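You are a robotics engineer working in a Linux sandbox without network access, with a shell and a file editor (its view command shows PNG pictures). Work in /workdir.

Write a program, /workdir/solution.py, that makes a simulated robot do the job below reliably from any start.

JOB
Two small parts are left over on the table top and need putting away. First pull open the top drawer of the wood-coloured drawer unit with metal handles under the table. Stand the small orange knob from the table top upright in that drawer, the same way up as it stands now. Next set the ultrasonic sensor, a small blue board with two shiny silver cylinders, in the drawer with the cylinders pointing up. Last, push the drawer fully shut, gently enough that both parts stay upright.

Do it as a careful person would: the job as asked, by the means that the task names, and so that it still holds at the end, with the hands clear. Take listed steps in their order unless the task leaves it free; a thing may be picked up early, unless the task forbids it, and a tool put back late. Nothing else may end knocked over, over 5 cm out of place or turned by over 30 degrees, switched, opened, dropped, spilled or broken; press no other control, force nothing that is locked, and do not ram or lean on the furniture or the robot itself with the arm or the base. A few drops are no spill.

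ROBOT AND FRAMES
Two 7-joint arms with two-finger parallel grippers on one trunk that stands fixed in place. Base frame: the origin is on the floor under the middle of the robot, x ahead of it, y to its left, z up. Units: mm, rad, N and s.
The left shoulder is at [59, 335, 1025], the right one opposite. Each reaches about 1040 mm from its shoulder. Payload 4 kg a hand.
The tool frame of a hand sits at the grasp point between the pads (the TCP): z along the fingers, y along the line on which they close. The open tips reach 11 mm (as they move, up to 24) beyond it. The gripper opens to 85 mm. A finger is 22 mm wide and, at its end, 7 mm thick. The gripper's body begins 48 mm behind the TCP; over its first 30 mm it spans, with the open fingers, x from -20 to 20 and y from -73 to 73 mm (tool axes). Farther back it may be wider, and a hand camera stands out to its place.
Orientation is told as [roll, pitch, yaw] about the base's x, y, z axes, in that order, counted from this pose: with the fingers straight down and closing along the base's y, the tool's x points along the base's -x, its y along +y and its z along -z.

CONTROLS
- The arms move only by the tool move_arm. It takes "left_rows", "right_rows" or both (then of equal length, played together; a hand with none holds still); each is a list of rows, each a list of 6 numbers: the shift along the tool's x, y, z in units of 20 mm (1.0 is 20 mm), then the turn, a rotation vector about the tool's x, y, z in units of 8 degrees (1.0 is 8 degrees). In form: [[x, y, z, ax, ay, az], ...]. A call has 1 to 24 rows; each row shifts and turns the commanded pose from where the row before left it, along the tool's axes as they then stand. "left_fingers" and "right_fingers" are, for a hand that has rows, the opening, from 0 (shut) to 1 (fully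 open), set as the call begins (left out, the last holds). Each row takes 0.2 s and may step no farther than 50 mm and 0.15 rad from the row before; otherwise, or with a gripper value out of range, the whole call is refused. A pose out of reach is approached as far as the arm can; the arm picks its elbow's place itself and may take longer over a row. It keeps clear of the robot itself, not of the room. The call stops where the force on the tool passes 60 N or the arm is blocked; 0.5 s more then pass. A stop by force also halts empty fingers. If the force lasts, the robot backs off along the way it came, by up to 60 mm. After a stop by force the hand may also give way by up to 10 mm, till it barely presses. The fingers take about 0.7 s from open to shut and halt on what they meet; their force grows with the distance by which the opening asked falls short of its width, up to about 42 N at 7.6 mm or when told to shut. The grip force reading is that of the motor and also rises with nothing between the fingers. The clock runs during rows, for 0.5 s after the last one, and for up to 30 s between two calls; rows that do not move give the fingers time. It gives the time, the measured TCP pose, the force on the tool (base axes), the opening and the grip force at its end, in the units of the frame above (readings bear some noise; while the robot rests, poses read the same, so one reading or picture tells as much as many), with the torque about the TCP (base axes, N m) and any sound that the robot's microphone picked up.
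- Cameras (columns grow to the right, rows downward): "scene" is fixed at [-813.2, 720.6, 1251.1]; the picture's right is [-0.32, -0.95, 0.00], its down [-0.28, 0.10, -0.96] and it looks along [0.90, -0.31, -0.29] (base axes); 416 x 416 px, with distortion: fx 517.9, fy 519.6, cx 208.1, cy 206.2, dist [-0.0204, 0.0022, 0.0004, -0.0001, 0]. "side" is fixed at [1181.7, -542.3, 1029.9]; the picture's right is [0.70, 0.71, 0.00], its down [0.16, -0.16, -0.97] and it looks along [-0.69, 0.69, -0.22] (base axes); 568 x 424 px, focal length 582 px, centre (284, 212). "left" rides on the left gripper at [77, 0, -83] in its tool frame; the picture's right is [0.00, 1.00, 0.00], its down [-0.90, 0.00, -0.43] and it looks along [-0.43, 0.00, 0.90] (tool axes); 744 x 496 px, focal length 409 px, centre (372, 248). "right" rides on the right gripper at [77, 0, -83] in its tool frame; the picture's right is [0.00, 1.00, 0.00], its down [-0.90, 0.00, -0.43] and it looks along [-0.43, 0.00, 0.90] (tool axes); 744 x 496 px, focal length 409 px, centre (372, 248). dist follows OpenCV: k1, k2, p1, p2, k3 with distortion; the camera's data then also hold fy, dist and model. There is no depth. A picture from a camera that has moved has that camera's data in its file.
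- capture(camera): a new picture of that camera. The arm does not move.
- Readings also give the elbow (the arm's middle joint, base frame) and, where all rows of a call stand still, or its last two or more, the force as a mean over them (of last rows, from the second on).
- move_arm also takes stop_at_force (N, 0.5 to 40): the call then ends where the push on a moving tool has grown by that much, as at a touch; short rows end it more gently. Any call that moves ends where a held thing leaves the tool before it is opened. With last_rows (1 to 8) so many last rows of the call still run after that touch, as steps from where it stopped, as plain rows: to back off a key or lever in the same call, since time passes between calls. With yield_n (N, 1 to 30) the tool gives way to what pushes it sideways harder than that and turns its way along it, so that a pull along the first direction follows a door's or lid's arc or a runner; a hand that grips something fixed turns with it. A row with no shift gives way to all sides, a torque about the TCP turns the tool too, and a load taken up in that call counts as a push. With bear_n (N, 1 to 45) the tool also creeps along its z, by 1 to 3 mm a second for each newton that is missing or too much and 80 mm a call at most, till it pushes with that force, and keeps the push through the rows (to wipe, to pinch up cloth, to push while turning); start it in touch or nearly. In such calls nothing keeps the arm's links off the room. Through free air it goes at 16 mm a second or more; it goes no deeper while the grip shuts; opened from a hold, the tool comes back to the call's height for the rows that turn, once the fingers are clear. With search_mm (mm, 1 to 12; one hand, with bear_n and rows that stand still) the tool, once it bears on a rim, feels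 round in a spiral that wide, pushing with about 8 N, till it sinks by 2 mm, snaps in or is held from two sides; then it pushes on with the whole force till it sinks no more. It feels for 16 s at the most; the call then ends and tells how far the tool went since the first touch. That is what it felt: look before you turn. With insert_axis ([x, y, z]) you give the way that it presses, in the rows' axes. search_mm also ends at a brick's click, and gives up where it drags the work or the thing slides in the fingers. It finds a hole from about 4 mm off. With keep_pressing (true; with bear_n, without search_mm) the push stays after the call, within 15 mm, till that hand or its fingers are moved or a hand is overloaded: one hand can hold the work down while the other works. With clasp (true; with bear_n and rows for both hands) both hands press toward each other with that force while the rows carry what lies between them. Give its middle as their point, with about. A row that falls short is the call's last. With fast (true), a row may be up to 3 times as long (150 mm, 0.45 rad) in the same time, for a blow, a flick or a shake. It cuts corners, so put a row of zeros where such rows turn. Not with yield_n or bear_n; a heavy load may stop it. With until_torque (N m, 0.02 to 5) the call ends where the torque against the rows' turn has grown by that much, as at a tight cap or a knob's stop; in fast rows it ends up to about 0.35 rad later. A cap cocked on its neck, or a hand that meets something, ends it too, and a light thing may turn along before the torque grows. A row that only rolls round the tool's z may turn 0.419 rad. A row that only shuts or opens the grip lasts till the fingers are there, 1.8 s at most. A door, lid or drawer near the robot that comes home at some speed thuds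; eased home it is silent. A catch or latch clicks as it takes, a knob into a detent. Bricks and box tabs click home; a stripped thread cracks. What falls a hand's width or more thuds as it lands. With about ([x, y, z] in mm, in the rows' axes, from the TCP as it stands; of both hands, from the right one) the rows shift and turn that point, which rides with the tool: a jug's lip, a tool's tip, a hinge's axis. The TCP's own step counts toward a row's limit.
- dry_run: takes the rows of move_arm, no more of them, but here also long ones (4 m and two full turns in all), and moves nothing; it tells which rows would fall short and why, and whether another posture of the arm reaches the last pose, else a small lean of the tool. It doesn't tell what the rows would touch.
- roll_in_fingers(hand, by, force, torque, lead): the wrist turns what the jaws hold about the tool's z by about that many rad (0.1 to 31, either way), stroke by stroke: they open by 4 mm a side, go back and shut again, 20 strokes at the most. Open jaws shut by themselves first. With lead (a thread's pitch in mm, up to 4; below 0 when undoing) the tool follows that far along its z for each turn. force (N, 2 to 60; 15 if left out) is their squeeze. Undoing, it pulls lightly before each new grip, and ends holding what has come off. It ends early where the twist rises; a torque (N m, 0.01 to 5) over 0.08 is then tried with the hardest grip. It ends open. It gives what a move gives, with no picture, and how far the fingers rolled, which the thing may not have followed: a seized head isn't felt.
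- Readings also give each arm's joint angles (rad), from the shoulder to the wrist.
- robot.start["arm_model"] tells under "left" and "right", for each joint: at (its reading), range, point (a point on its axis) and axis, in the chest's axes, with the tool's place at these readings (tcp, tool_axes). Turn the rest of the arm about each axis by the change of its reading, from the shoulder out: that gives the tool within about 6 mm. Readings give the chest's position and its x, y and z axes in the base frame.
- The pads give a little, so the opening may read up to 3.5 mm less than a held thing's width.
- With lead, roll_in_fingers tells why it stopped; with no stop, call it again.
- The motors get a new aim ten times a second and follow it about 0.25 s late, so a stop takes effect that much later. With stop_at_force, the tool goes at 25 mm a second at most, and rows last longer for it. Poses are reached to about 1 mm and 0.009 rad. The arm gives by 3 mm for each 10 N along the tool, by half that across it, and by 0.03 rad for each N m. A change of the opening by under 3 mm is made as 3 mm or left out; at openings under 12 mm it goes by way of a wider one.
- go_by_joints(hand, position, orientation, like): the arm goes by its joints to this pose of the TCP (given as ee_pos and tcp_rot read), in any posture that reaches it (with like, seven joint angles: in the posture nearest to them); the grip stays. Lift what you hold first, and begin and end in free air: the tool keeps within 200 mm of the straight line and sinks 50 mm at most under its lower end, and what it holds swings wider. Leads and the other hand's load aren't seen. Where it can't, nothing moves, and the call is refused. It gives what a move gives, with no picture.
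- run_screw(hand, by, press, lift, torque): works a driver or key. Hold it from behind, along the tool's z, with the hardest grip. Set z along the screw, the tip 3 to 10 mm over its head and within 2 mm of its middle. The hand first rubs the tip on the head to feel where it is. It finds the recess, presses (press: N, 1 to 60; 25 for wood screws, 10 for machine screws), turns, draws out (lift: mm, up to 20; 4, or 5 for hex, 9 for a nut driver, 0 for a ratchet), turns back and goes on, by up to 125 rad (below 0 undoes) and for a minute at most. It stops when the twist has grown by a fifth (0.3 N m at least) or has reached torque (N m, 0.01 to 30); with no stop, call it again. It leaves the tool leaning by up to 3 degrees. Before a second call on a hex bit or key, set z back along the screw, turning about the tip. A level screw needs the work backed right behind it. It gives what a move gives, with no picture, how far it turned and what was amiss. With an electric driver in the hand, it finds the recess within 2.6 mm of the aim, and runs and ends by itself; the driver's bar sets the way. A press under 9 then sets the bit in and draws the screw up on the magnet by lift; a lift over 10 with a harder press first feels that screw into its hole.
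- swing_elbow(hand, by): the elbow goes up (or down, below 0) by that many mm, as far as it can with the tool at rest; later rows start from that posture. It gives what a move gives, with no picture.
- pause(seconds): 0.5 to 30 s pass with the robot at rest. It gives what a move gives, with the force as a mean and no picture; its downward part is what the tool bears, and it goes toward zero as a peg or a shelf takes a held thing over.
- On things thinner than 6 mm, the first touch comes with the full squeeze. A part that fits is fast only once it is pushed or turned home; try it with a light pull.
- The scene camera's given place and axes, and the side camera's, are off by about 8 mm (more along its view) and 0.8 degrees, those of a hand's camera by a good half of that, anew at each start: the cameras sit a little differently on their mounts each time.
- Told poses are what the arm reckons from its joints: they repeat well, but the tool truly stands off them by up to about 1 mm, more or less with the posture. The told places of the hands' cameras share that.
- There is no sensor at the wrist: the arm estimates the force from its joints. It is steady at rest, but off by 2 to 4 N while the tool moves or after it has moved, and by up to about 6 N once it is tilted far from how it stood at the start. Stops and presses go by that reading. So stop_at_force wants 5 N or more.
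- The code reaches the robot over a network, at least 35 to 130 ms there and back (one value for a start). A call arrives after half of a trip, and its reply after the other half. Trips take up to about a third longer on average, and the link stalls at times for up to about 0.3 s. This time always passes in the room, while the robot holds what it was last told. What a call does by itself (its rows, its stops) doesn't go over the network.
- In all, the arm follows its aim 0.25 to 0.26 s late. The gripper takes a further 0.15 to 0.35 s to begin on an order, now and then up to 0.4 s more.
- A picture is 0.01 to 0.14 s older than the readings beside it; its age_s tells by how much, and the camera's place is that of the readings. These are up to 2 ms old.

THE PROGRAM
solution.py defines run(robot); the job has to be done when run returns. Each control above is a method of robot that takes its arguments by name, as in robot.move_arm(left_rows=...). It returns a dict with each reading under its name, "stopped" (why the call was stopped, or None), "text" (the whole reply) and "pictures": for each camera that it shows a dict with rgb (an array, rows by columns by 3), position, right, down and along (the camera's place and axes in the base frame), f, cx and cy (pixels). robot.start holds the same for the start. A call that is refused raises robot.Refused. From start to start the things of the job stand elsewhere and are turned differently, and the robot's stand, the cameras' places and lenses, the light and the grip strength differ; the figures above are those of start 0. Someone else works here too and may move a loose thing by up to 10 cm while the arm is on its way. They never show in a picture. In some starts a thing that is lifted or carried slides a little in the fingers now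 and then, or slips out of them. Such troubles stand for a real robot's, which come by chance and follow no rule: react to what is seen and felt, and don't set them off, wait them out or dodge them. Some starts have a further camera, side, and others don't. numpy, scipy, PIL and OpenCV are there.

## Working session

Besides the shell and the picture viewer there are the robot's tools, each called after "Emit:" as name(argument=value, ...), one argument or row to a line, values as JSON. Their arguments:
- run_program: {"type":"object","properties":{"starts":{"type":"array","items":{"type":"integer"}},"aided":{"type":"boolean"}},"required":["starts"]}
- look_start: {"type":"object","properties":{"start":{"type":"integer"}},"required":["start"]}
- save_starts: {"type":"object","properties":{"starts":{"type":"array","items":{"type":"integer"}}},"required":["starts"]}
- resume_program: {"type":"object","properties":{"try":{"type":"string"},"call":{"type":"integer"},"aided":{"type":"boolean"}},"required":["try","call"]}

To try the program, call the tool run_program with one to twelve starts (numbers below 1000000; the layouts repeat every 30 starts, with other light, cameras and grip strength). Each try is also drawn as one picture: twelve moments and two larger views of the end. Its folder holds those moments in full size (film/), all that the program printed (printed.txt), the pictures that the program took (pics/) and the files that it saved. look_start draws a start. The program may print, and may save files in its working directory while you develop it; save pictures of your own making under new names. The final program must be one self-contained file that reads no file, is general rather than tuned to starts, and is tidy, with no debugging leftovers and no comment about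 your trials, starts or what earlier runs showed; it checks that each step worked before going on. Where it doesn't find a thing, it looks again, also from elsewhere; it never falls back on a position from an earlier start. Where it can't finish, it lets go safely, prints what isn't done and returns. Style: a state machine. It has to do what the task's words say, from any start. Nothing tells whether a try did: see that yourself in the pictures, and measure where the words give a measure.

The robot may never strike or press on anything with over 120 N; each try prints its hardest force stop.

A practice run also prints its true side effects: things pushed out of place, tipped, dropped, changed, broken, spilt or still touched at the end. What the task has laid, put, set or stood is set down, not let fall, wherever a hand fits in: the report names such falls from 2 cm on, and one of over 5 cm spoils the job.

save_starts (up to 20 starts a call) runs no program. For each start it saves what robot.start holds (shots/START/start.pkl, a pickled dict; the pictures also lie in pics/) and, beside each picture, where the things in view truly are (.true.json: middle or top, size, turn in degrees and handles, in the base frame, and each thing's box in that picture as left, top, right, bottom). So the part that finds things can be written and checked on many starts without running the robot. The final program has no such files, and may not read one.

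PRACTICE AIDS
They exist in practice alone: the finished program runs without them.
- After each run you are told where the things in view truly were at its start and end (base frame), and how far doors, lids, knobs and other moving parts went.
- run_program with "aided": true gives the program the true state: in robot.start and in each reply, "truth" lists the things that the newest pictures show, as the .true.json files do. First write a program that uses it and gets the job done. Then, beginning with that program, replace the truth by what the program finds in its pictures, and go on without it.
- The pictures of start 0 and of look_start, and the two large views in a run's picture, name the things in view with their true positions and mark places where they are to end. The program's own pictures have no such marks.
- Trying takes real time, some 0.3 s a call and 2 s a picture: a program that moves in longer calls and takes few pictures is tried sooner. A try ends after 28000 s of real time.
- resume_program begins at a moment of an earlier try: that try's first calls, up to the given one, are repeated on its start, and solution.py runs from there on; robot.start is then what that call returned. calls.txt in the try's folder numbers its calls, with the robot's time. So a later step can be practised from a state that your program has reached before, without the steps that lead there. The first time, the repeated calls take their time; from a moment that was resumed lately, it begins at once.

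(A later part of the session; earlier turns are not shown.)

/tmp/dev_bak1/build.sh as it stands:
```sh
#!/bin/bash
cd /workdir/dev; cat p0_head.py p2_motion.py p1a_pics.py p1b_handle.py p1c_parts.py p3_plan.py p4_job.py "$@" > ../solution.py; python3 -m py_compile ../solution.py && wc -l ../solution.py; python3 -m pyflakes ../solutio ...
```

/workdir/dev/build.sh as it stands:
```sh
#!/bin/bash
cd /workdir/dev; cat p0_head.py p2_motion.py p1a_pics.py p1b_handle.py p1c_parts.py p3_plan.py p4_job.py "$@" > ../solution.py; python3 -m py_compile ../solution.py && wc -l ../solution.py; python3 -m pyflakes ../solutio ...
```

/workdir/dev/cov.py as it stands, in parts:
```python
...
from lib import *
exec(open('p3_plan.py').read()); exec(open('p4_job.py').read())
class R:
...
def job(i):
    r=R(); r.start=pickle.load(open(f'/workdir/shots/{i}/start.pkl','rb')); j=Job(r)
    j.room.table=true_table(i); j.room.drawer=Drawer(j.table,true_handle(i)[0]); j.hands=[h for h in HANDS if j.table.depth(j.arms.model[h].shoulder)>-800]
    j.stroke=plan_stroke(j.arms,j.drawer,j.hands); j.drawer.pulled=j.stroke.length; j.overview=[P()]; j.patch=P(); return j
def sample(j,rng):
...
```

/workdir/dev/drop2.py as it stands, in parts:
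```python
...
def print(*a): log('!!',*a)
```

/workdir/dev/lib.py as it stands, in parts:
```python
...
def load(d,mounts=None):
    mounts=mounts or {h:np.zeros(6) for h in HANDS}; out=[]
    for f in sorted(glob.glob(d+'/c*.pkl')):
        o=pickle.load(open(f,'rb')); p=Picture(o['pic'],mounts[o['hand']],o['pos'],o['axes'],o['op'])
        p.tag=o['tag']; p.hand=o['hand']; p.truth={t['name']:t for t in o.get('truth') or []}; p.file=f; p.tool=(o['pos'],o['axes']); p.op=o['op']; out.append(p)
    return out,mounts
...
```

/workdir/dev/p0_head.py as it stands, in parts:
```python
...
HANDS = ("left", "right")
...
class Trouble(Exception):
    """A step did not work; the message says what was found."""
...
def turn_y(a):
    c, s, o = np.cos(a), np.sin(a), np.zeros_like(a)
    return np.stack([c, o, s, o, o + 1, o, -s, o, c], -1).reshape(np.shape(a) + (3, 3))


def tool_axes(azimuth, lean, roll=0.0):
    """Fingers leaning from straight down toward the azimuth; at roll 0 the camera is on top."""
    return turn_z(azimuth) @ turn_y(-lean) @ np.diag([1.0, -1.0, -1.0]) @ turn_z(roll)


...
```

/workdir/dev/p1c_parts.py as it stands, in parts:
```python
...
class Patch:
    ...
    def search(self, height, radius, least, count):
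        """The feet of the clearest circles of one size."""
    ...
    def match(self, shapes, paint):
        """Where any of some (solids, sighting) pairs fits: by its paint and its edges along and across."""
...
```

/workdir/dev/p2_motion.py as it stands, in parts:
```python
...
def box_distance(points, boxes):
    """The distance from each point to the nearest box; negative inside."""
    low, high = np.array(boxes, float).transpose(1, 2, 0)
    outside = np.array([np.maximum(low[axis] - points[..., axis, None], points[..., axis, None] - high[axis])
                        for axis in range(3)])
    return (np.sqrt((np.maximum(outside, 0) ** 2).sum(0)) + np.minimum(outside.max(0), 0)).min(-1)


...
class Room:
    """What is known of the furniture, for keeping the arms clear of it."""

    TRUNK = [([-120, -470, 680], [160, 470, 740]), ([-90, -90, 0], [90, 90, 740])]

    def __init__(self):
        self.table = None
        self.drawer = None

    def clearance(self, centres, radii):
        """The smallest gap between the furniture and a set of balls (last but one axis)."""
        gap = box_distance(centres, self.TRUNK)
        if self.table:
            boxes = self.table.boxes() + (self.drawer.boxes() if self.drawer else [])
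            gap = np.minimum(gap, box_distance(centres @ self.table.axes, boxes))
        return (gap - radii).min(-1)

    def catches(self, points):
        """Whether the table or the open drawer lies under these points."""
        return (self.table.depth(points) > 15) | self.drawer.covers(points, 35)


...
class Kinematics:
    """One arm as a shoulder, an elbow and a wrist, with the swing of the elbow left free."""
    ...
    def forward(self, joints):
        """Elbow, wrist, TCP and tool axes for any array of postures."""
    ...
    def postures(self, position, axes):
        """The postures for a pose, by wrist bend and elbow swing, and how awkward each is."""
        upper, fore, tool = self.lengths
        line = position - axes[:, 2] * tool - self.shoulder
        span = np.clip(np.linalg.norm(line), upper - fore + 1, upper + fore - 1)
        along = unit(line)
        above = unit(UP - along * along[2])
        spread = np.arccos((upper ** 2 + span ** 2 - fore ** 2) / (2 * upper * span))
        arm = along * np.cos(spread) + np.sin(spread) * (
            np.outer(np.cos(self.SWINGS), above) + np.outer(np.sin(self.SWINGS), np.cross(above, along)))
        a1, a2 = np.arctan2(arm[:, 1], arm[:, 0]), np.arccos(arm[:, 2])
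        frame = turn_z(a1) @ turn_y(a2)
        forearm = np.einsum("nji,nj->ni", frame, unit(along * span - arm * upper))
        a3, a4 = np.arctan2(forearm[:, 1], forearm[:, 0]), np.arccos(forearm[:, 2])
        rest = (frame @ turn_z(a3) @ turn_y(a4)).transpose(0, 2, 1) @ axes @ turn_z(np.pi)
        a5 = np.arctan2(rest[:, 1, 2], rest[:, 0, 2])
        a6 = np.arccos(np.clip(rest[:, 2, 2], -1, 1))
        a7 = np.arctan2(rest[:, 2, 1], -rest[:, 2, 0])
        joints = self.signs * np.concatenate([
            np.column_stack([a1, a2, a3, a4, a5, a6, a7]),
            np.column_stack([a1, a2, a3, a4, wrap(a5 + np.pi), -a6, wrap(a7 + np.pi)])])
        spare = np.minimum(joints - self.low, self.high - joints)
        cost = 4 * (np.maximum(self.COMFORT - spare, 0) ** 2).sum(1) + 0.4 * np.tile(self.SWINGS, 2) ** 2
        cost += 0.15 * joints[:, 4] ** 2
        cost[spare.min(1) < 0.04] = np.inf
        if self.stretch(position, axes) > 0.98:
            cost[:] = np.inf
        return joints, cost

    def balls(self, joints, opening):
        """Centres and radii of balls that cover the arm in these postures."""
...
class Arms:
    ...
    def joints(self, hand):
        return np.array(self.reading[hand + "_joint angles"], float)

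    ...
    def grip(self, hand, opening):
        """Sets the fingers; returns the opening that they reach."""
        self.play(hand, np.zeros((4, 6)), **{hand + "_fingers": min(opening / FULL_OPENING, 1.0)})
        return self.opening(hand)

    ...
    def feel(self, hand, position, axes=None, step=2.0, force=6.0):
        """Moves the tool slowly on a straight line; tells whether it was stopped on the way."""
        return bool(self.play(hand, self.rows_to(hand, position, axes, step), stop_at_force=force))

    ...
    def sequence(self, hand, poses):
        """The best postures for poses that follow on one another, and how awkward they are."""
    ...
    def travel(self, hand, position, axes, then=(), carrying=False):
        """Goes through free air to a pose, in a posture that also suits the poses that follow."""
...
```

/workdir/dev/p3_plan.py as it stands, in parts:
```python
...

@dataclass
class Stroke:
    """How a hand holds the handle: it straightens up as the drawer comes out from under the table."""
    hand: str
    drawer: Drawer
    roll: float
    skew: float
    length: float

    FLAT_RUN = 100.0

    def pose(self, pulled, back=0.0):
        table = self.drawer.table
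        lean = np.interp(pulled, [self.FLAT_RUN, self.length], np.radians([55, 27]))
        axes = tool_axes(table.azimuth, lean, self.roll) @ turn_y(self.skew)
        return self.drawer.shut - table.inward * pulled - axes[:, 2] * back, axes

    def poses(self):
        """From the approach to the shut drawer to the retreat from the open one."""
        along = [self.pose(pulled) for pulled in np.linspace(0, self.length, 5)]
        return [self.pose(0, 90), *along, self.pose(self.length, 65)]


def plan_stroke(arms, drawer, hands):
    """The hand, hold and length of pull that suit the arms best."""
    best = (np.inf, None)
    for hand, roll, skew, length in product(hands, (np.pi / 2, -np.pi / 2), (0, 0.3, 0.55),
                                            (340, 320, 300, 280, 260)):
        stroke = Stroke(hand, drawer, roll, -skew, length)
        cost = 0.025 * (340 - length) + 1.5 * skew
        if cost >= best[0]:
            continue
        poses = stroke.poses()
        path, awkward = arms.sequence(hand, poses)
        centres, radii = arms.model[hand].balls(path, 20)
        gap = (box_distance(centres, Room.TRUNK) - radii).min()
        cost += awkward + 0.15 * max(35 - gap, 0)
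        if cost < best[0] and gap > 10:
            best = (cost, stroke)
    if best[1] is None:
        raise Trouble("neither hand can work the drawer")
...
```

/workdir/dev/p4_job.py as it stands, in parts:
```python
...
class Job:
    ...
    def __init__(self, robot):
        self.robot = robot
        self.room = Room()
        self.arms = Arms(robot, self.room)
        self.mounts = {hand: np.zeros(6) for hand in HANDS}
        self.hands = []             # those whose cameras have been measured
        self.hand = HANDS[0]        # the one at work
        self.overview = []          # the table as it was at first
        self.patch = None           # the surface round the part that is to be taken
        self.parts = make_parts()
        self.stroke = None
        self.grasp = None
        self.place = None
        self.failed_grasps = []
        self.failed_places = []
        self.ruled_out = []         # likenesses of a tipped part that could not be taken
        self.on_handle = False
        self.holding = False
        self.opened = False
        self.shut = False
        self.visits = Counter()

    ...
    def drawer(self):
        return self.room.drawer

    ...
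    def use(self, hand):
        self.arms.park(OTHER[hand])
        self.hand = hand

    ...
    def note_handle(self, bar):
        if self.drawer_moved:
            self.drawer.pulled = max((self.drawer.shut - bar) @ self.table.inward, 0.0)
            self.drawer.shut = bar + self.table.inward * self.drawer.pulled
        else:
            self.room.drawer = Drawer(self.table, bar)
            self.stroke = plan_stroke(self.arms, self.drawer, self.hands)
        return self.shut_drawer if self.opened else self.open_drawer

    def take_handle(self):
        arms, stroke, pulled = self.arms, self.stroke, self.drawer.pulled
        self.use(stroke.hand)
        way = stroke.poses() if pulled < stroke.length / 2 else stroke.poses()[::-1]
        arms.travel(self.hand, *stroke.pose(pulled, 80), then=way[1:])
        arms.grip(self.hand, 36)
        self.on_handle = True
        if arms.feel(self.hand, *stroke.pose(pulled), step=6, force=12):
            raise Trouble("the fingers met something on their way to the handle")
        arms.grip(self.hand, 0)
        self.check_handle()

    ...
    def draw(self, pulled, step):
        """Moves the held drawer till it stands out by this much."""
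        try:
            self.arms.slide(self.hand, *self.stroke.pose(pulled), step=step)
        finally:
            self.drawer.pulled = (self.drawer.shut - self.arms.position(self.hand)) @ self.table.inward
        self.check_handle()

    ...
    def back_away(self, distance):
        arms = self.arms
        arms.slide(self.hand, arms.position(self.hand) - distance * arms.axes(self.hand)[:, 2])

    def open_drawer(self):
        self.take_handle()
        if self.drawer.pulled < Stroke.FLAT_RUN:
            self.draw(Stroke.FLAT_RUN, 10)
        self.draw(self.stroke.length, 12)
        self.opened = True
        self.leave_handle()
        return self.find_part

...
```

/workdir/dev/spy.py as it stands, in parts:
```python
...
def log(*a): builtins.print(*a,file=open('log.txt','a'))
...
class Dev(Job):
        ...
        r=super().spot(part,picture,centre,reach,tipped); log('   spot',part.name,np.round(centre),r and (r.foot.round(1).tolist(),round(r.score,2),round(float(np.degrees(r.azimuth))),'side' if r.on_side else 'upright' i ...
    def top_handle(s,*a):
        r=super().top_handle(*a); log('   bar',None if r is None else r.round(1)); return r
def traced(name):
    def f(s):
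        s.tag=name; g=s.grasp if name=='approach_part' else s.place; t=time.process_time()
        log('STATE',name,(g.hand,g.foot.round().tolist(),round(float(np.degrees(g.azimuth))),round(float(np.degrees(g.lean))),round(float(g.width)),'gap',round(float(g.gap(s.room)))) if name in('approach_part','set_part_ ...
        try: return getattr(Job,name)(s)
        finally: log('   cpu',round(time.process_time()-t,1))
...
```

View /workdir/runs/021_start105/film.png

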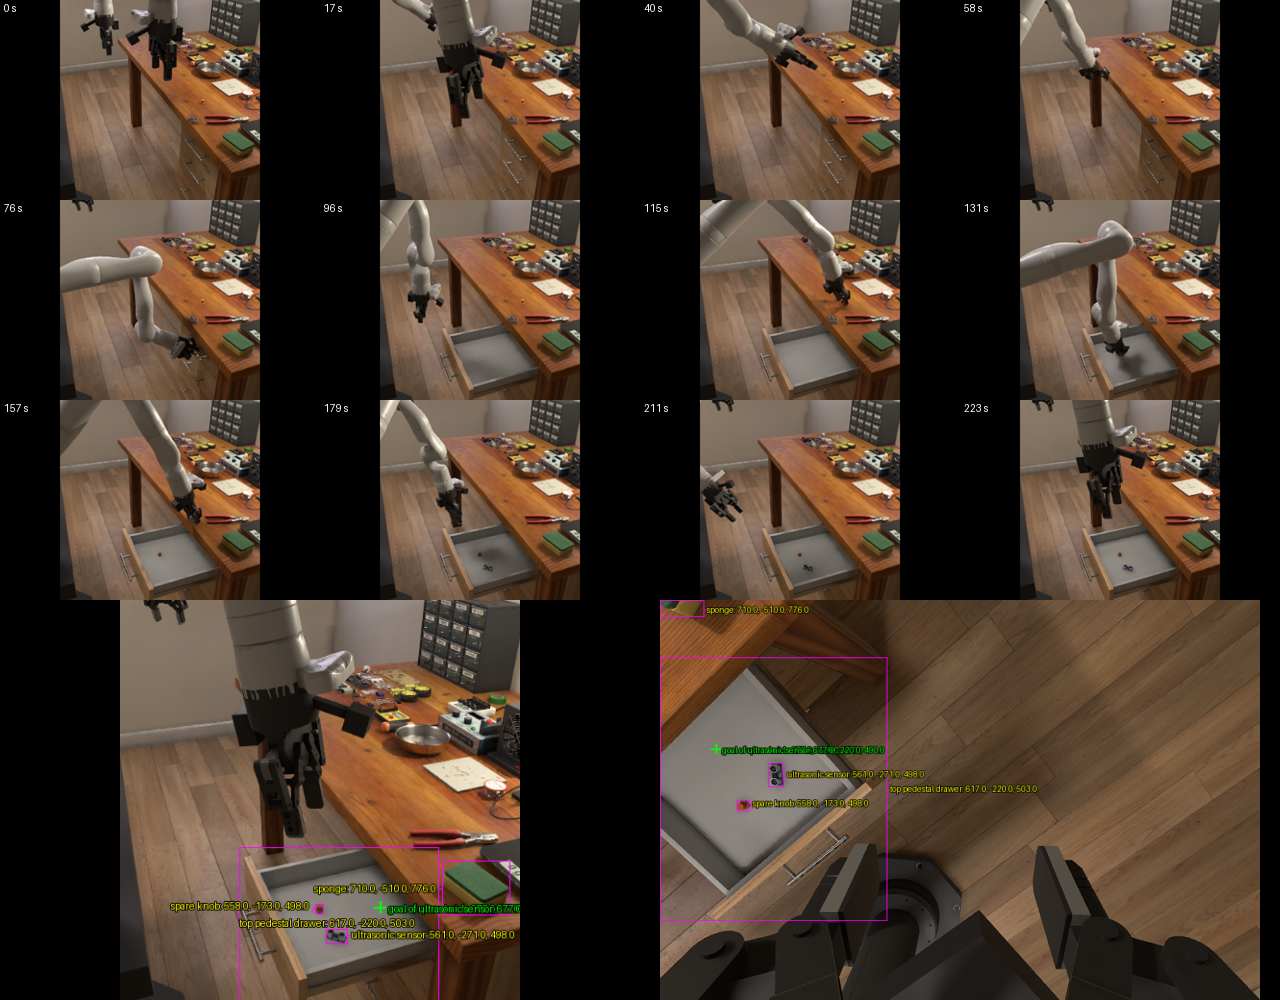

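```bash
cd /workdir/dev && cat lib.py | head -30; cat > refs.py <<'E'
from lib import *
import glob,re,ast
K={}
def model(n,h):
    k=(n%30,h)
    if k not in K: K[k]=Kinematics(pickle.load(open(f'/workdir/shots/{n%30}/start.pkl','rb')),h)
    return K[k]
ok=[];bad=[]
for f in sorted(glob.glob('/workdir/runs/0[12]*_start*/log.txt')):
    n=int(re.search(r'start(\d+)',f).group(1))
    for l in open(f):
        m=re.match(r'\s+\d+ go (\w) .* q (\[.*?\])',l)
        if m:
            h={'l':'left','r':'right'}[m.group(1)]; q=np.array(ast.literal_eval(m.group(2))); ok.append((f,h,q,model(n,h).forward(q)))
        m=re.match(r'\s+REFUSED go_by_joints (.*?) (\[.*?\]) (\[.*?\])',l)
        if m:
            p=np.array(ast.literal_eval(m.group(2))); q=np.array(ast.literal_eval(m.group(3)))
            h=min(HANDS,key=lambda h:np.linalg.norm(model(n,h).forward(q)[2]-p)); bad.append((f,h,q,model(n,h).forward(q),m.group(1)))
print(len(ok),len(bad))
seen=set()
for f,h,q,(e,w,t,a),msg in bad:
    key=(f,tuple(np.round(w/40)))
    if key in seen: continue
    seen.add(key); print(f[14:-8],h[0],'w',w.round(),'t',t.round(),'e',e.round(),q.round(1),msg[:20])
r=lambda w:np.hypot(w[0],w[1])
print('ok nearest wrists'); 
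for f,h,q,(e,w,t,a) in sorted(ok,key=lambda o:r(o[3][1]))[:14]: print(f[14:-8],h[0],'w',w.round(),'t',t.round(),round(r(w)))
E
OMP_NUM_THREADS=1 python3 refs.py; grep -h "STATE open_drawer" ../runs/0{14,17,19,20,21}*/log.txt | sed 's/.*array(\[//; s/\]))//' | awk -F, '{print $3+0}' | sort -n | tr '\n' ' '
```

```text
import pickle,glob,json,os,sys,time
src=''.join(open('/workdir/dev/'+f).read() for f in ['p0_head.py','p2_motion.py','p1a_pics.py','p1b_handle.py','p1c_parts.py'] if os.path.exists('/workdir/dev/'+f))
exec(compile(src,'parts','exec'))
def truth(i):
    th={}
    for f in glob.glob(f'/workdir/shots/{i%30}/pics/*.true.json'):
        for t in json.load(open(f))['things']: th.setdefault(t['name'],t)
    return th
def true_handle(i):
    d=truth(i).get('top pedestal drawer') or dict(handles=[[712.,-170,516]],axis=[-1,0,0])
    return np.array(d['handles'][0],float),-unit(np.array(d['axis'],float))
def true_table(i):
    H,n=true_handle(i); return Table(760.,n,H@n-92)
def start_pics(s,mounts):
    return [Picture(s['pictures'][h],mounts[h],np.array(s[h+'_ee_pos']),Rotation.from_euler('xyz',s[h+'_tcp_rot']).as_matrix()@FINGERS_DOWN,s[h+'_opening']) for h in HANDS]
def load(d,mounts=None):
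    mounts=mounts or {h:np.zeros(6) for h in HANDS}; out=[]
    for f in sorted(glob.glob(d+'/c*.pkl')):
        o=pickle.load(open(f,'rb')); p=Picture(o['pic'],mounts[o['hand']],o['pos'],o['axes'],o['op'])
        p.tag=o['tag']; p.hand=o['hand']; p.truth={t['name']:t for t in o.get('truth') or []}; p.file=f; p.tool=(o['pos'],o['axes']); p.op=o['op']; out.append(p)
    return out,mounts
def runs(pat='00[78]'):
    return [(int(d.split('start')[-1]),d) for d in sorted(glob.glob(f'/workdir/runs/{pat}_start*')) if glob.glob(d+'/c*.pkl')]
def montage(ims,cols,out='/workdir/view/a.jpg'):
    ims=[np.clip(i,0,255).astype(np.uint8) for i in ims]; ims=[np.dstack([i]*3) if i.ndim==2 else i for i in ims]
    while len(ims)%cols: ims.append(ims[0]*0)
    cv2.imwrite(out,np.vstack([np.hstack(ims[r:r+cols]) for r in range(0,len(ims),cols)])[:,:,::-1])
3567 136
010_start6 r w [476. -76. 919.] t [ 563. -174.  638.] e [ 425. -213. 1197.] [ 0.3  1.1 -0.4  1.7 -1.8 -0.8  0.6] it found no way ther
013_start10 r w [ 529. -242.  984.] t [ 658. -217.  703.] e [ 397. -266. 1268.] [ 0.2  1.  -0.   1.7  0.   0.  -0. ] it found no way ther
014_start30 l w [ 478.  412. 1109.] t [608. 405. 828.] e [ 363.  165. 1266.] [ 0.5  1.   1.2  1.9  1.6 -0.9 -1.7] it found no way ther
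014_start31 r w [ 538. -191. 1110.] t [ 663. -152.  830.] e [ 288.  -28. 1209.] [ 0.9  1.1  1.3  1.6  1.6 -1.  -2.1] it found no way ther
014_start35 l w [ 523.   97. 1110.] t [616.   5. 830.] e [ 251.   35. 1255.] [ 1.   1.   1.   1.6  1.8 -0.9 -1.9] it found no way ther
014_start37 l w [ 520.  -47. 1034.] t [ 673. -240.  846.] e [ 382.  155. 1232.] [ 0.5  1.1 -0.4  1.3 -0.6 -0.1  0.4] it found no way ther
015_start42 r w [ 603. -170.  850.] t [650. -76. 560.] e [ 466. -268. 1116.] [ 0.2  1.4 -0.3  1.3 -0.1  0.3  1. ] it found no way ther
015_start43 r w [ 319. -548. 1348.] t [ 366. -588. 1045.] e [  90. -355. 1444.] [-0.7  0.1 -0.   1.8  0.   1.1  0. ] it found no way ther
016_start32 r w [ 502. -319.  849.] t [ 597. -272.  558.] e [ 458. -368. 1156.] [-0.1  1.3 -0.2  1.8  0.1 -0.2  0.5] it found no way ther
016_start39 r w [ 603. -172. 1109.] t [ 715. -104.  828.] e [ 325.  -48. 1189.] [ 0.8  1.2  1.2  1.4  1.6 -1.1 -2. ] it found no way ther
016_start41 r w [ 597. -212. 1108.] t [ 715. -155.  827.] e [ 335.  -60. 1193.] [ 0.8  1.2  1.2  1.4  1.6 -1.1 -2. ] it found no way ther
016_start41 r w [ 596.   15. 1015.] t [804. 190. 869.] e [ 333.  -48. 1176.] [ 0.8  1.2  0.6  1.1  1.  -0.4 -1.3] it found no way ther
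016_start46 r w [ 327. -288.  859.] t [ 543. -254.  640.] e [ 459. -267. 1143.] [ 0.2  1.3  0.   2.3 -0.  -1.2 -0. ] it found no way ther
017_start60 l w [ 478.  411. 1108.] t [609. 405. 827.] e [ 363.  165. 1265.] [ 0.5  1.   1.2  1.9  1.6 -0.9 -1.7] it found no way ther
017_start61 r w [ 538. -192. 1110.] t [ 663. -152.  830.] e [ 288.  -28. 1209.] [ 0.9  1.1  1.3  1.7  1.6 -1.  -2.1] it found no way ther
017_start65 l w [ 540.  112. 1111.] t [616.   6. 830.] e [ 268.   43. 1252.] [ 0.9  1.   1.   1.5  1.8 -1.  -1.7] it found no way ther
017_start68 r w [ 541. -194. 1108.] t [ 666. -155.  828.] e [ 415. -464. 1208.] [-0.4  1.1 -1.2  1.6 -1.6 -1.   2.1] it found no way ther
017_start69 r w [ 603. -172. 1109.] t [ 715. -104.  828.] e [ 325.  -48. 1189.] [ 0.8  1.2  1.2  1.4  1.6 -1.1 -2. ] it found no way ther
017_start71 l w [ 577.    0. 1067.] t [ 714. -144.  829.] e [ 283.    7. 1177.] [ 1.   1.2  1.   1.2  1.5 -0.8 -2. ] it found no way ther
018_start72 r w [ 596. -224. 1024.] t [765. -57. 825.] e [ 383. -182. 1251.] [ 0.4  1.   0.4  1.5  1.3 -0.7 -1.1] it found no way ther
018_start95 l w [ 75. -71. 955.] t [317. -71. 762.] e [-154.   -6. 1161.] [ 2.1  1.2  0.9  2.   0.2  0.2 -1.8] it found no way ther
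018_start95 l w [180. -34. 865.] t [394.   5. 645.] e [ -38.  -74. 1088.] [ 1.8  1.4  0.8  2.   0.  -0.  -1.6] it found no way ther
018_start95 l w [155. -46. 891.] t [374. -16. 675.] e [ -68.  -61. 1112.] [ 1.9  1.4  0.8  2.  -0.   0.1 -1.6] it found no way ther
018_start95 l w [135. -54. 912.] t [358. -30. 699.] e [ -91.  -48. 1130.] [ 2.   1.3  0.8  2.  -0.   0.1 -1.6] it found no way ther
019_start72 r w [ 597. -224. 1024.] t [766. -57. 825.] e [ 383. -182. 1250.] [ 0.4  1.   0.4  1.5  1.3 -0.7 -1.1] it found no way ther
019_start95 l w [ 521.   95. 1110.] t [616.   5. 830.] e [ 250.   33. 1256.] [ 1.   1.   1.   1.6  1.8 -0.9 -1.9] it found no way ther
021_start105 r w [  27.   17. 1005.] t [ 226. -120.  812.] e [-166.  -51. 1245.] [ 2.3  1.   0.9  2.2  0.1  0.7 -2.2] it found no way ther
021_start105 r w [118.  29. 998.] t [ 271. -115.  770.] e [-5.600e+01  1.000e+00  1.257e+03] [ 1.9  1.   0.7  2.1  0.1  0.6 -1.8] it found no way ther
021_start105 r w [165.  26. 995.] t [ 295. -114.  751.] e [   2.   11. 1264.] [ 1.7  1.   0.7  2.1  0.1  0.5 -1.6] it found no way ther
021_start105 r w [189.  21. 993.] t [ 309. -116.  742.] e [  28.   16. 1262.] [ 1.7  1.   0.6  2.1  0.1  0.5 -1.5] it found no way ther
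021_start105 r w [ 106.  -37. 1006.] t [ 280. -156.  779.] e [ -93.   -8. 1247.] [ 2.   1.   0.9  2.4 -0.   0.3 -1.9] it found no way ther
021_start105 r w [156.  -7. 997.] t [ 296. -136.  752.] e [ -16.   11. 1259.] [ 1.8  1.   0.7  2.2  0.   0.4 -1.7] it found no way ther
021_start105 r w [183.   6. 994.] t [ 307. -125.  742.] e [  23.   14. 1264.] [ 1.7  1.   0.7  2.2  0.1  0.4 -1.5] it found no way ther
021_start105 r w [129.  17. 984.] t [ 280. -168.  788.] e [-122.   19. 1174.] [ 2.1  1.2  1.   2.2 -0.3  0.7 -1.4] it found no way ther
021_start105 r w [  92.  -27. 1064.] t [ 265. -146.  837.] e [-169.  -49. 1239.] [ 2.3  1.   1.2  2.3 -0.4  0.6 -1.4] it found no way ther
021_start105 r w [ 147.   -7. 1027.] t [ 294. -148.  793.] e [ -67.   -3. 1257.] [ 1.9  1.   0.9  2.2 -0.2  0.5 -1.4] it found no way ther
ok nearest wrists
019_start95 r w [ 78. -72. 953.] t [320. -74. 761.] 106
019_start95 r w [ 78. -72. 981.] t [319. -71. 788.] 106
018_start95 r w [ 77. -74. 957.] t [318. -74. 764.] 107
021_start105 r w [ 107.  -35. 1002.] t [ 281. -153.  775.] 112
021_start105 r w [ 107.  -35. 1002.] t [ 281. -153.  775.] 112
021_start105 r w [ 107.  -35. 1002.] t [ 281. -153.  775.] 112
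021_start105 r w [ 107.  -35. 1002.] t [ 281. -153.  775.] 112
021_start105 r w [ 107.  -35. 1002.] t [ 281. -153.  775.] 112
021_start105 r w [ 107.  -35. 1002.] t [ 281. -153.  775.] 112
021_start105 r w [ 107.  -35. 1002.] t [ 281. -153.  775.] 112
021_start105 r w [ 107.  -35. 1002.] t [ 281. -153.  775.] 112
021_start105 r w [ 107.  -35. 1002.] t [ 281. -153.  775.] 112
021_start105 r w [ 107.  -35. 1002.] t [ 281. -153.  775.] 112
021_start105 r w [ 107.  -35. 1002.] t [ 281. -153.  775.] 112
510.7 511.2 511.3 511.6 511.7 512.4 512.4 512.6 513 513 513.1 513.2 513.7 513.7 513.7 513.8 513.9 513.9 514.2 514.5 514.6 514.7 514.7 514.7 514.8 514.9 514.9 515 515 515.1 515.1 515.1 515.2 515.4 515.4 515.6 515.6 515.7 515.9 515.9 515.9 516.2 516.2 516.6 517.1 517.6 517.7 
```

```bash
cd /workdir/dev && cp p3_plan.py p3_plan.bak1 && cp p4_job.py p4_job.bak1 && python3 - <<'E'
s=open('p3_plan.py').read()
a=s.index("@dataclass\nclass Stroke:"); b=s.index("@dataclass\nclass Grasp:")
new='''@dataclass
class Stroke:
    """How a hand moves the drawer; it stands straighter the farther the handle is out from under the table."""
    hand: str
    drawer: Drawer
    begin: float
    end: float
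    roll: float
    skew: float
    standoff: float     # how far from the handle the hand arrives and leaves

    FLAT_RUN = 100.0
    LENGTHS = (340.0, 320.0, 300.0, 280.0, 260.0)

    def pose(self, pulled, back=0.0):
        table = self.drawer.table
        outmost = max(self.begin, self.end, self.LENGTHS[-1])
        lean = np.interp(pulled, [self.FLAT_RUN, outmost], np.radians([55, 27]))
        axes = tool_axes(table.azimuth, lean, self.roll) @ turn_y(self.skew)
        return self.drawer.shut - table.inward * pulled - axes[:, 2] * back, axes

    def poses(self):
        """From the hand's arrival to its retreat."""
        along = [self.pose(pulled) for pulled in np.linspace(self.begin, self.end, 5)]
        return [self.pose(self.begin, self.standoff), *along, self.pose(self.end, self.standoff)]


def plan_stroke(arms, drawer, hands, ends):
    """The hand and hold that suit the arms best for moving the drawer to one of these ends, the first if may be."""
    best = (np.inf, None)
    for hand, roll, skew, end, standoff in product(hands, (np.pi / 2, -np.pi / 2), (0, 0.3, 0.55), ends, (70, 50)):
        stroke = Stroke(hand, drawer, drawer.pulled, end, roll, -skew, standoff)
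        cost = 0.025 * (ends[0] - end) + 1.5 * skew + 0.1 * (70 - standoff)
        if cost >= best[0]:
            continue
        path, awkward = arms.sequence(hand, stroke.poses())
        centres, radii = arms.model[hand].balls(path, 20)
        gap = (box_distance(centres, Room.TRUNK) - radii).min()
        cost += awkward + 0.15 * max(35 - gap, 0)
        if cost < best[0] and gap > 10:
            best = (cost, stroke)
    if best[1] is None:
        raise Trouble("neither hand can work the drawer")
    return best[1]


'''
s=s[:a]+new+s[b:]
open('p3_plan.py','w').write(s)

s=open('p4_job.py').read()
def rep(a,b):
    global s
    assert s.count(a)==1,a
    s=s.replace(a,b)
rep("""            self.stroke = plan_stroke(self.arms, self.drawer, self.hands)
""","")
rep("""    def take_handle(self):
        arms, stroke, pulled = self.arms, self.stroke, self.drawer.pulled
        self.use(stroke.hand)
        way = stroke.poses() if pulled < stroke.length / 2 else stroke.poses()[::-1]
        arms.travel(self.hand, *stroke.pose(pulled, 80), then=way[1:])
        arms.grip(self.hand, 36)
        self.on_handle = True
        if arms.feel(self.hand, *stroke.pose(pulled), step=6, force=12):
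""","""    def take_handle(self, ends):
        arms = self.arms
        stroke = self.stroke = plan_stroke(arms, self.drawer, self.hands, ends)
        self.use(stroke.hand)
        arrival, *way = stroke.poses()
        arms.travel(self.hand, *arrival, then=way)
        arms.grip(self.hand, 36)
        self.on_handle = True
        if arms.feel(self.hand, *way[0], step=6, force=12):
""")
rep("""        self.on_handle = False
        self.back_away(70)
""","""        self.on_handle = False
        self.back_away(self.stroke.standoff)
""")
rep("""        self.take_handle()
        if self.drawer.pulled < Stroke.FLAT_RUN:""","""        self.take_handle(Stroke.LENGTHS)
        if self.drawer.pulled < Stroke.FLAT_RUN:""")
rep("self.draw(self.stroke.length, 12)","self.draw(self.stroke.end, 12)")
rep("""        self.take_handle()
        for pulled""","""        self.take_handle([0.0])
        for pulled""")
open('p4_job.py','w').write(s)

s=open('p2_motion.py').read()
rep("""    TRUNK = [([-120, -470, 680], [160, 470, 740]), ([-90, -90, 0], [90, 90, 740])]
""","""    TRUNK = [([-120, -470, 680], [160, 470, 740]), ([-90, -90, 0], [90, 90, 740]),
             ([-90, -60, 740], [40, 60, 1300])]
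""")
open('p2_motion.py','w').write(s)

s=open('spy.py').read()
rep("(s.stroke.hand,round(s.stroke.roll),s.stroke.skew,s.stroke.length,s.drawer.shut.round(1)) if name=='open_drawer'","(s.drawer.pulled,s.drawer.shut.round(1)) if name in('open_drawer','shut_drawer')")
rep("    def top_handle(s,*a):","""    def take_handle(s,*a):
        try: super().take_handle(*a)
        finally: k=s.stroke; log('   stroke',k and (k.hand,round(k.begin),k.end,round(k.roll),k.skew,k.standoff))
    def top_handle(s,*a):""")
open('spy.py','w').write(s)
s=open('cov.py').read()
s=s.replace("plan_stroke(j.arms,j.drawer,j.hands); j.drawer.pulled=j.stroke.length","plan_stroke(j.arms,j.drawer,j.hands,Stroke.LENGTHS); j.drawer.pulled=j.stroke.end").replace("j.stroke.length","j.stroke.end")
open('cov.py','w').write(s)
E
cat > strk.py <<'E'
from cov import *
rng=np.random.default_rng(0)
for i in range(30):
    out=Counter(); 
    for k in range(8):
        j=job(i); j.drawer.shut=j.drawer.shut+rng.normal(0,4,3); j.drawer.pulled=0
        try:
            o=plan_stroke(j.arms,j.drawer,j.hands,Stroke.LENGTHS); j.drawer.pulled=o.end+rng.normal(0,4)
            c=plan_stroke(j.arms,j.drawer,j.hands,[0.0]); p,aw=j.arms.sequence(c.hand,c.poses()); m=j.arms.model[c.hand]
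            sp=np.minimum(p-m.low,m.high-p).min()
            out[(o.hand[0],o.end,round(o.roll),o.skew,o.standoff,c.hand[0],round(c.roll),c.skew,c.standoff,round(float(sp),1))]+=1
        except Trouble as e: out[str(e)]+=1
    print(i,round(j.table.edge),dict(out))
E
OMP_NUM_THREADS=1 python3 strk.py
```

```text
0 670 {('l', 340.0, 2, 0, 70, 'l', 2, 0, 70, 0.6): 8}
1 620 {('r', 340.0, -2, -0.3, 70, 'r', -2, -0.3, 70, 0.3): 4, ('r', 340.0, -2, -0.3, 70, 'l', -2, -0.55, 70, 0.4): 2, ('r', 340.0, -2, -0.3, 70, 'r', -2, -0.3, 70, 0.2): 2}
2 670 {('r', 340.0, 2, 0, 70, 'r', 2, 0, 70, 0.1): 5, ('r', 340.0, 2, 0, 70, 'r', -2, 0, 70, 0.1): 3}
3 670 {('r', 340.0, -2, 0, 70, 'r', 2, 0, 70, 0.2): 3, ('r', 340.0, -2, 0, 70, 'r', -2, 0, 70, 0.2): 5}
4 620 {('r', 340.0, -2, 0, 70, 'r', -2, 0, 70, 0.1): 8}
5 570 {('r', 280.0, 2, 0, 70, 'r', 2, 0, 70, 0.3): 5, ('r', 300.0, 2, 0, 70, 'r', 2, 0, 70, 0.3): 3}
6 670 {('r', 340.0, -2, 0, 70, 'r', -2, 0, 70, 0.2): 8}
7 520 {('r', 340.0, -2, 0, 70, 'r', -2, 0, 70, 0.5): 1, ('r', 340.0, -2, 0, 70, 'r', -2, 0, 70, 0.4): 7}
8 620 {('r', 320.0, -2, 0, 70, 'r', -2, -0.3, 70, 0.3): 1, ('r', 320.0, 2, 0, 70, 'r', 2, 0, 70, 0.1): 1, ('r', 340.0, -2, -0.3, 70, 'r', -2, -0.3, 70, 0.3): 2, ('r', 340.0, -2, -0.3, 70, 'r', -2, -0.3, 70, 0.2): 1, ('r', 320.0, 2, 0, 70, 'r', 2, 0, 70, 0.0): 1, ('r', 340.0, -2, -0.3, 70, 'l', -2, -0.55, 70, 0.4): 1, ('r', 320.0, -2, -0.3, 70, 'r', 2, 0, 70, 0.0): 1}
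9 670 {('r', 340.0, -2, 0, 70, 'r', -2, 0, 70, 0.2): 7, ('r', 340.0, -2, 0, 70, 'r', 2, 0, 70, 0.2): 1}
10 720 {('r', 340.0, 2, 0, 70, 'r', 2, 0, 70, 0.4): 8}
11 670 {('r', 340.0, 2, 0, 70, 'r', 2, 0, 70, 0.1): 8}
12 720 {('r', 340.0, 2, 0, 70, 'r', 2, 0, 70, 0.4): 8}
13 720 {('r', 340.0, 2, 0, 70, 'r', 2, 0, 70, 0.3): 8}
14 670 {('r', 340.0, -2, 0, 70, 'r', -2, 0, 70, 0.2): 7, ('r', 340.0, 2, 0, 70, 'r', -2, 0, 70, 0.2): 1}
15 620 {('r', 340.0, -2, -0.3, 70, 'r', -2, -0.3, 70, 0.3): 5, ('r', 320.0, 2, 0, 70, 'r', 2, 0, 70, 0.0): 1, ('r', 320.0, -2, 0, 70, 'r', -2, 0, 70, 0.1): 1, ('r', 340.0, -2, -0.3, 70, 'r', -2, 0, 70, 0.0): 1}
16 720 {('r', 340.0, 2, 0, 70, 'r', 2, 0, 70, 0.3): 8}
17 720 {('r', 340.0, 2, 0, 70, 'r', 2, 0, 70, 0.3): 8}
18 620 {('r', 340.0, -2, -0.3, 70, 'r', -2, -0.3, 70, 0.3): 4, ('r', 320.0, -2, 0, 70, 'r', -2, 0, 70, 0.1): 1, ('r', 340.0, -2, -0.3, 70, 'r', -2, -0.3, 70, 0.2): 1, ('r', 320.0, 2, 0, 70, 'r', 2, 0, 70, 0.0): 1, ('l', 340.0, -2, -0.55, 70, 'l', -2, -0.55, 70, 0.4): 1}
19 670 {('r', 340.0, 2, 0, 70, 'r', 2, 0, 70, 0.3): 7, ('r', 340.0, 2, 0, 70, 'r', 2, 0, 70, 0.2): 1}
20 670 {('r', 340.0, -2, 0, 70, 'r', -2, 0, 70, 0.2): 8}
21 670 {('l', 340.0, 2, 0, 70, 'l', 2, 0, 70, 0.5): 8}
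22 620 {('r', 340.0, -2, 0, 70, 'r', -2, 0, 70, 0.1): 8}
23 670 {('r', 340.0, 2, 0, 70, 'r', 2, 0, 70, 0.3): 8}
24 670 {('r', 340.0, -2, 0, 70, 'r', -2, 0, 70, 0.2): 8}
25 670 {('r', 340.0, -2, 0, 70, 'r', -2, 0, 70, 0.2): 8}
26 670 {('r', 340.0, 2, 0, 70, 'r', 2, 0, 70, 0.1): 8}
27 670 {('r', 340.0, -2, 0, 70, 'r', -2, 0, 70, 0.2): 8}
28 720 {('r', 340.0, 2, 0, 70, 'r', 2, 0, 70, 0.3): 8}
29 720 {('l', 340.0, 2, 0, 70, 'l', 2, 0, 70, 0.5): 6, ('l', 340.0, 2, 0, 70, 'l', -2, 0, 70, 0.5): 1, ('l', 340.0, -2, 0, 70, 'l', 2, 0, 70, 0.5): 1}
```

```bash
cd /workdir/dev && python3 - <<'E'
s=open('p2_motion.py').read()
a="        cost += 0.15 * joints[:, 4] ** 2\n"
assert a in s
s=s.replace(a,"        cost += 0.15 * joints[:, 4] ** 2 + 25 * np.maximum(0.1 - spare.min(1), 0)\n")
open('p2_motion.py','w').write(s)
E
OMP_NUM_THREADS=1 python3 strk.py | grep -E "^(1|4|5|8|15|18|22|11|26|2) "; ./build.sh spy.py; awk 'length>118' p[0-4]*.py
```

```text
1 620 {('r', 340.0, -2, -0.3, 70, 'r', -2, -0.3, 70, 0.3): 4, ('r', 340.0, -2, -0.3, 70, 'l', -2, -0.55, 70, 0.4): 2, ('r', 340.0, -2, -0.3, 70, 'r', -2, -0.3, 70, 0.2): 2}
2 670 {('r', 340.0, 2, 0, 70, 'r', 2, 0, 70, 0.1): 5, ('r', 340.0, 2, 0, 70, 'r', -2, 0, 70, 0.1): 3}
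4 620 {('r', 340.0, -2, 0, 70, 'r', -2, 0, 70, 0.1): 7, ('l', 340.0, -2, 0, 70, 'r', -2, 0, 70, 0.1): 1}
5 570 {('r', 280.0, 2, 0, 70, 'r', 2, 0, 70, 0.3): 5, ('r', 300.0, 2, 0, 70, 'r', 2, 0, 70, 0.3): 3}
8 620 {('r', 340.0, -2, -0.3, 70, 'l', -2, -0.55, 70, 0.4): 2, ('l', 340.0, -2, -0.55, 70, 'r', -2, -0.3, 70, 0.3): 1, ('r', 340.0, -2, -0.3, 70, 'r', -2, -0.3, 70, 0.3): 2, ('r', 340.0, -2, -0.3, 70, 'r', -2, -0.3, 70, 0.2): 1, ('l', 340.0, -2, -0.55, 70, 'l', -2, -0.55, 70, 0.4): 1, ('r', 320.0, -2, -0.3, 70, 'r', -2, -0.3, 70, 0.3): 1}
11 670 {('r', 340.0, 2, 0, 70, 'r', 2, 0, 70, 0.1): 8}
15 620 {('r', 340.0, -2, -0.3, 70, 'r', -2, -0.3, 70, 0.3): 7, ('r', 340.0, -2, -0.3, 70, 'l', -2, -0.55, 70, 0.4): 1}
18 620 {('r', 340.0, -2, -0.3, 70, 'r', -2, -0.3, 70, 0.3): 4, ('l', 340.0, -2, -0.55, 70, 'l', -2, -0.55, 70, 0.4): 3, ('r', 340.0, -2, -0.3, 70, 'r', -2, -0.3, 70, 0.2): 1}
22 620 {('r', 340.0, -2, 0, 70, 'r', -2, 0, 70, 0.1): 8}
26 670 {('r', 340.0, 2, 0, 70, 'r', 2, 0, 70, 0.1): 8}
1569 ../solution.py
```

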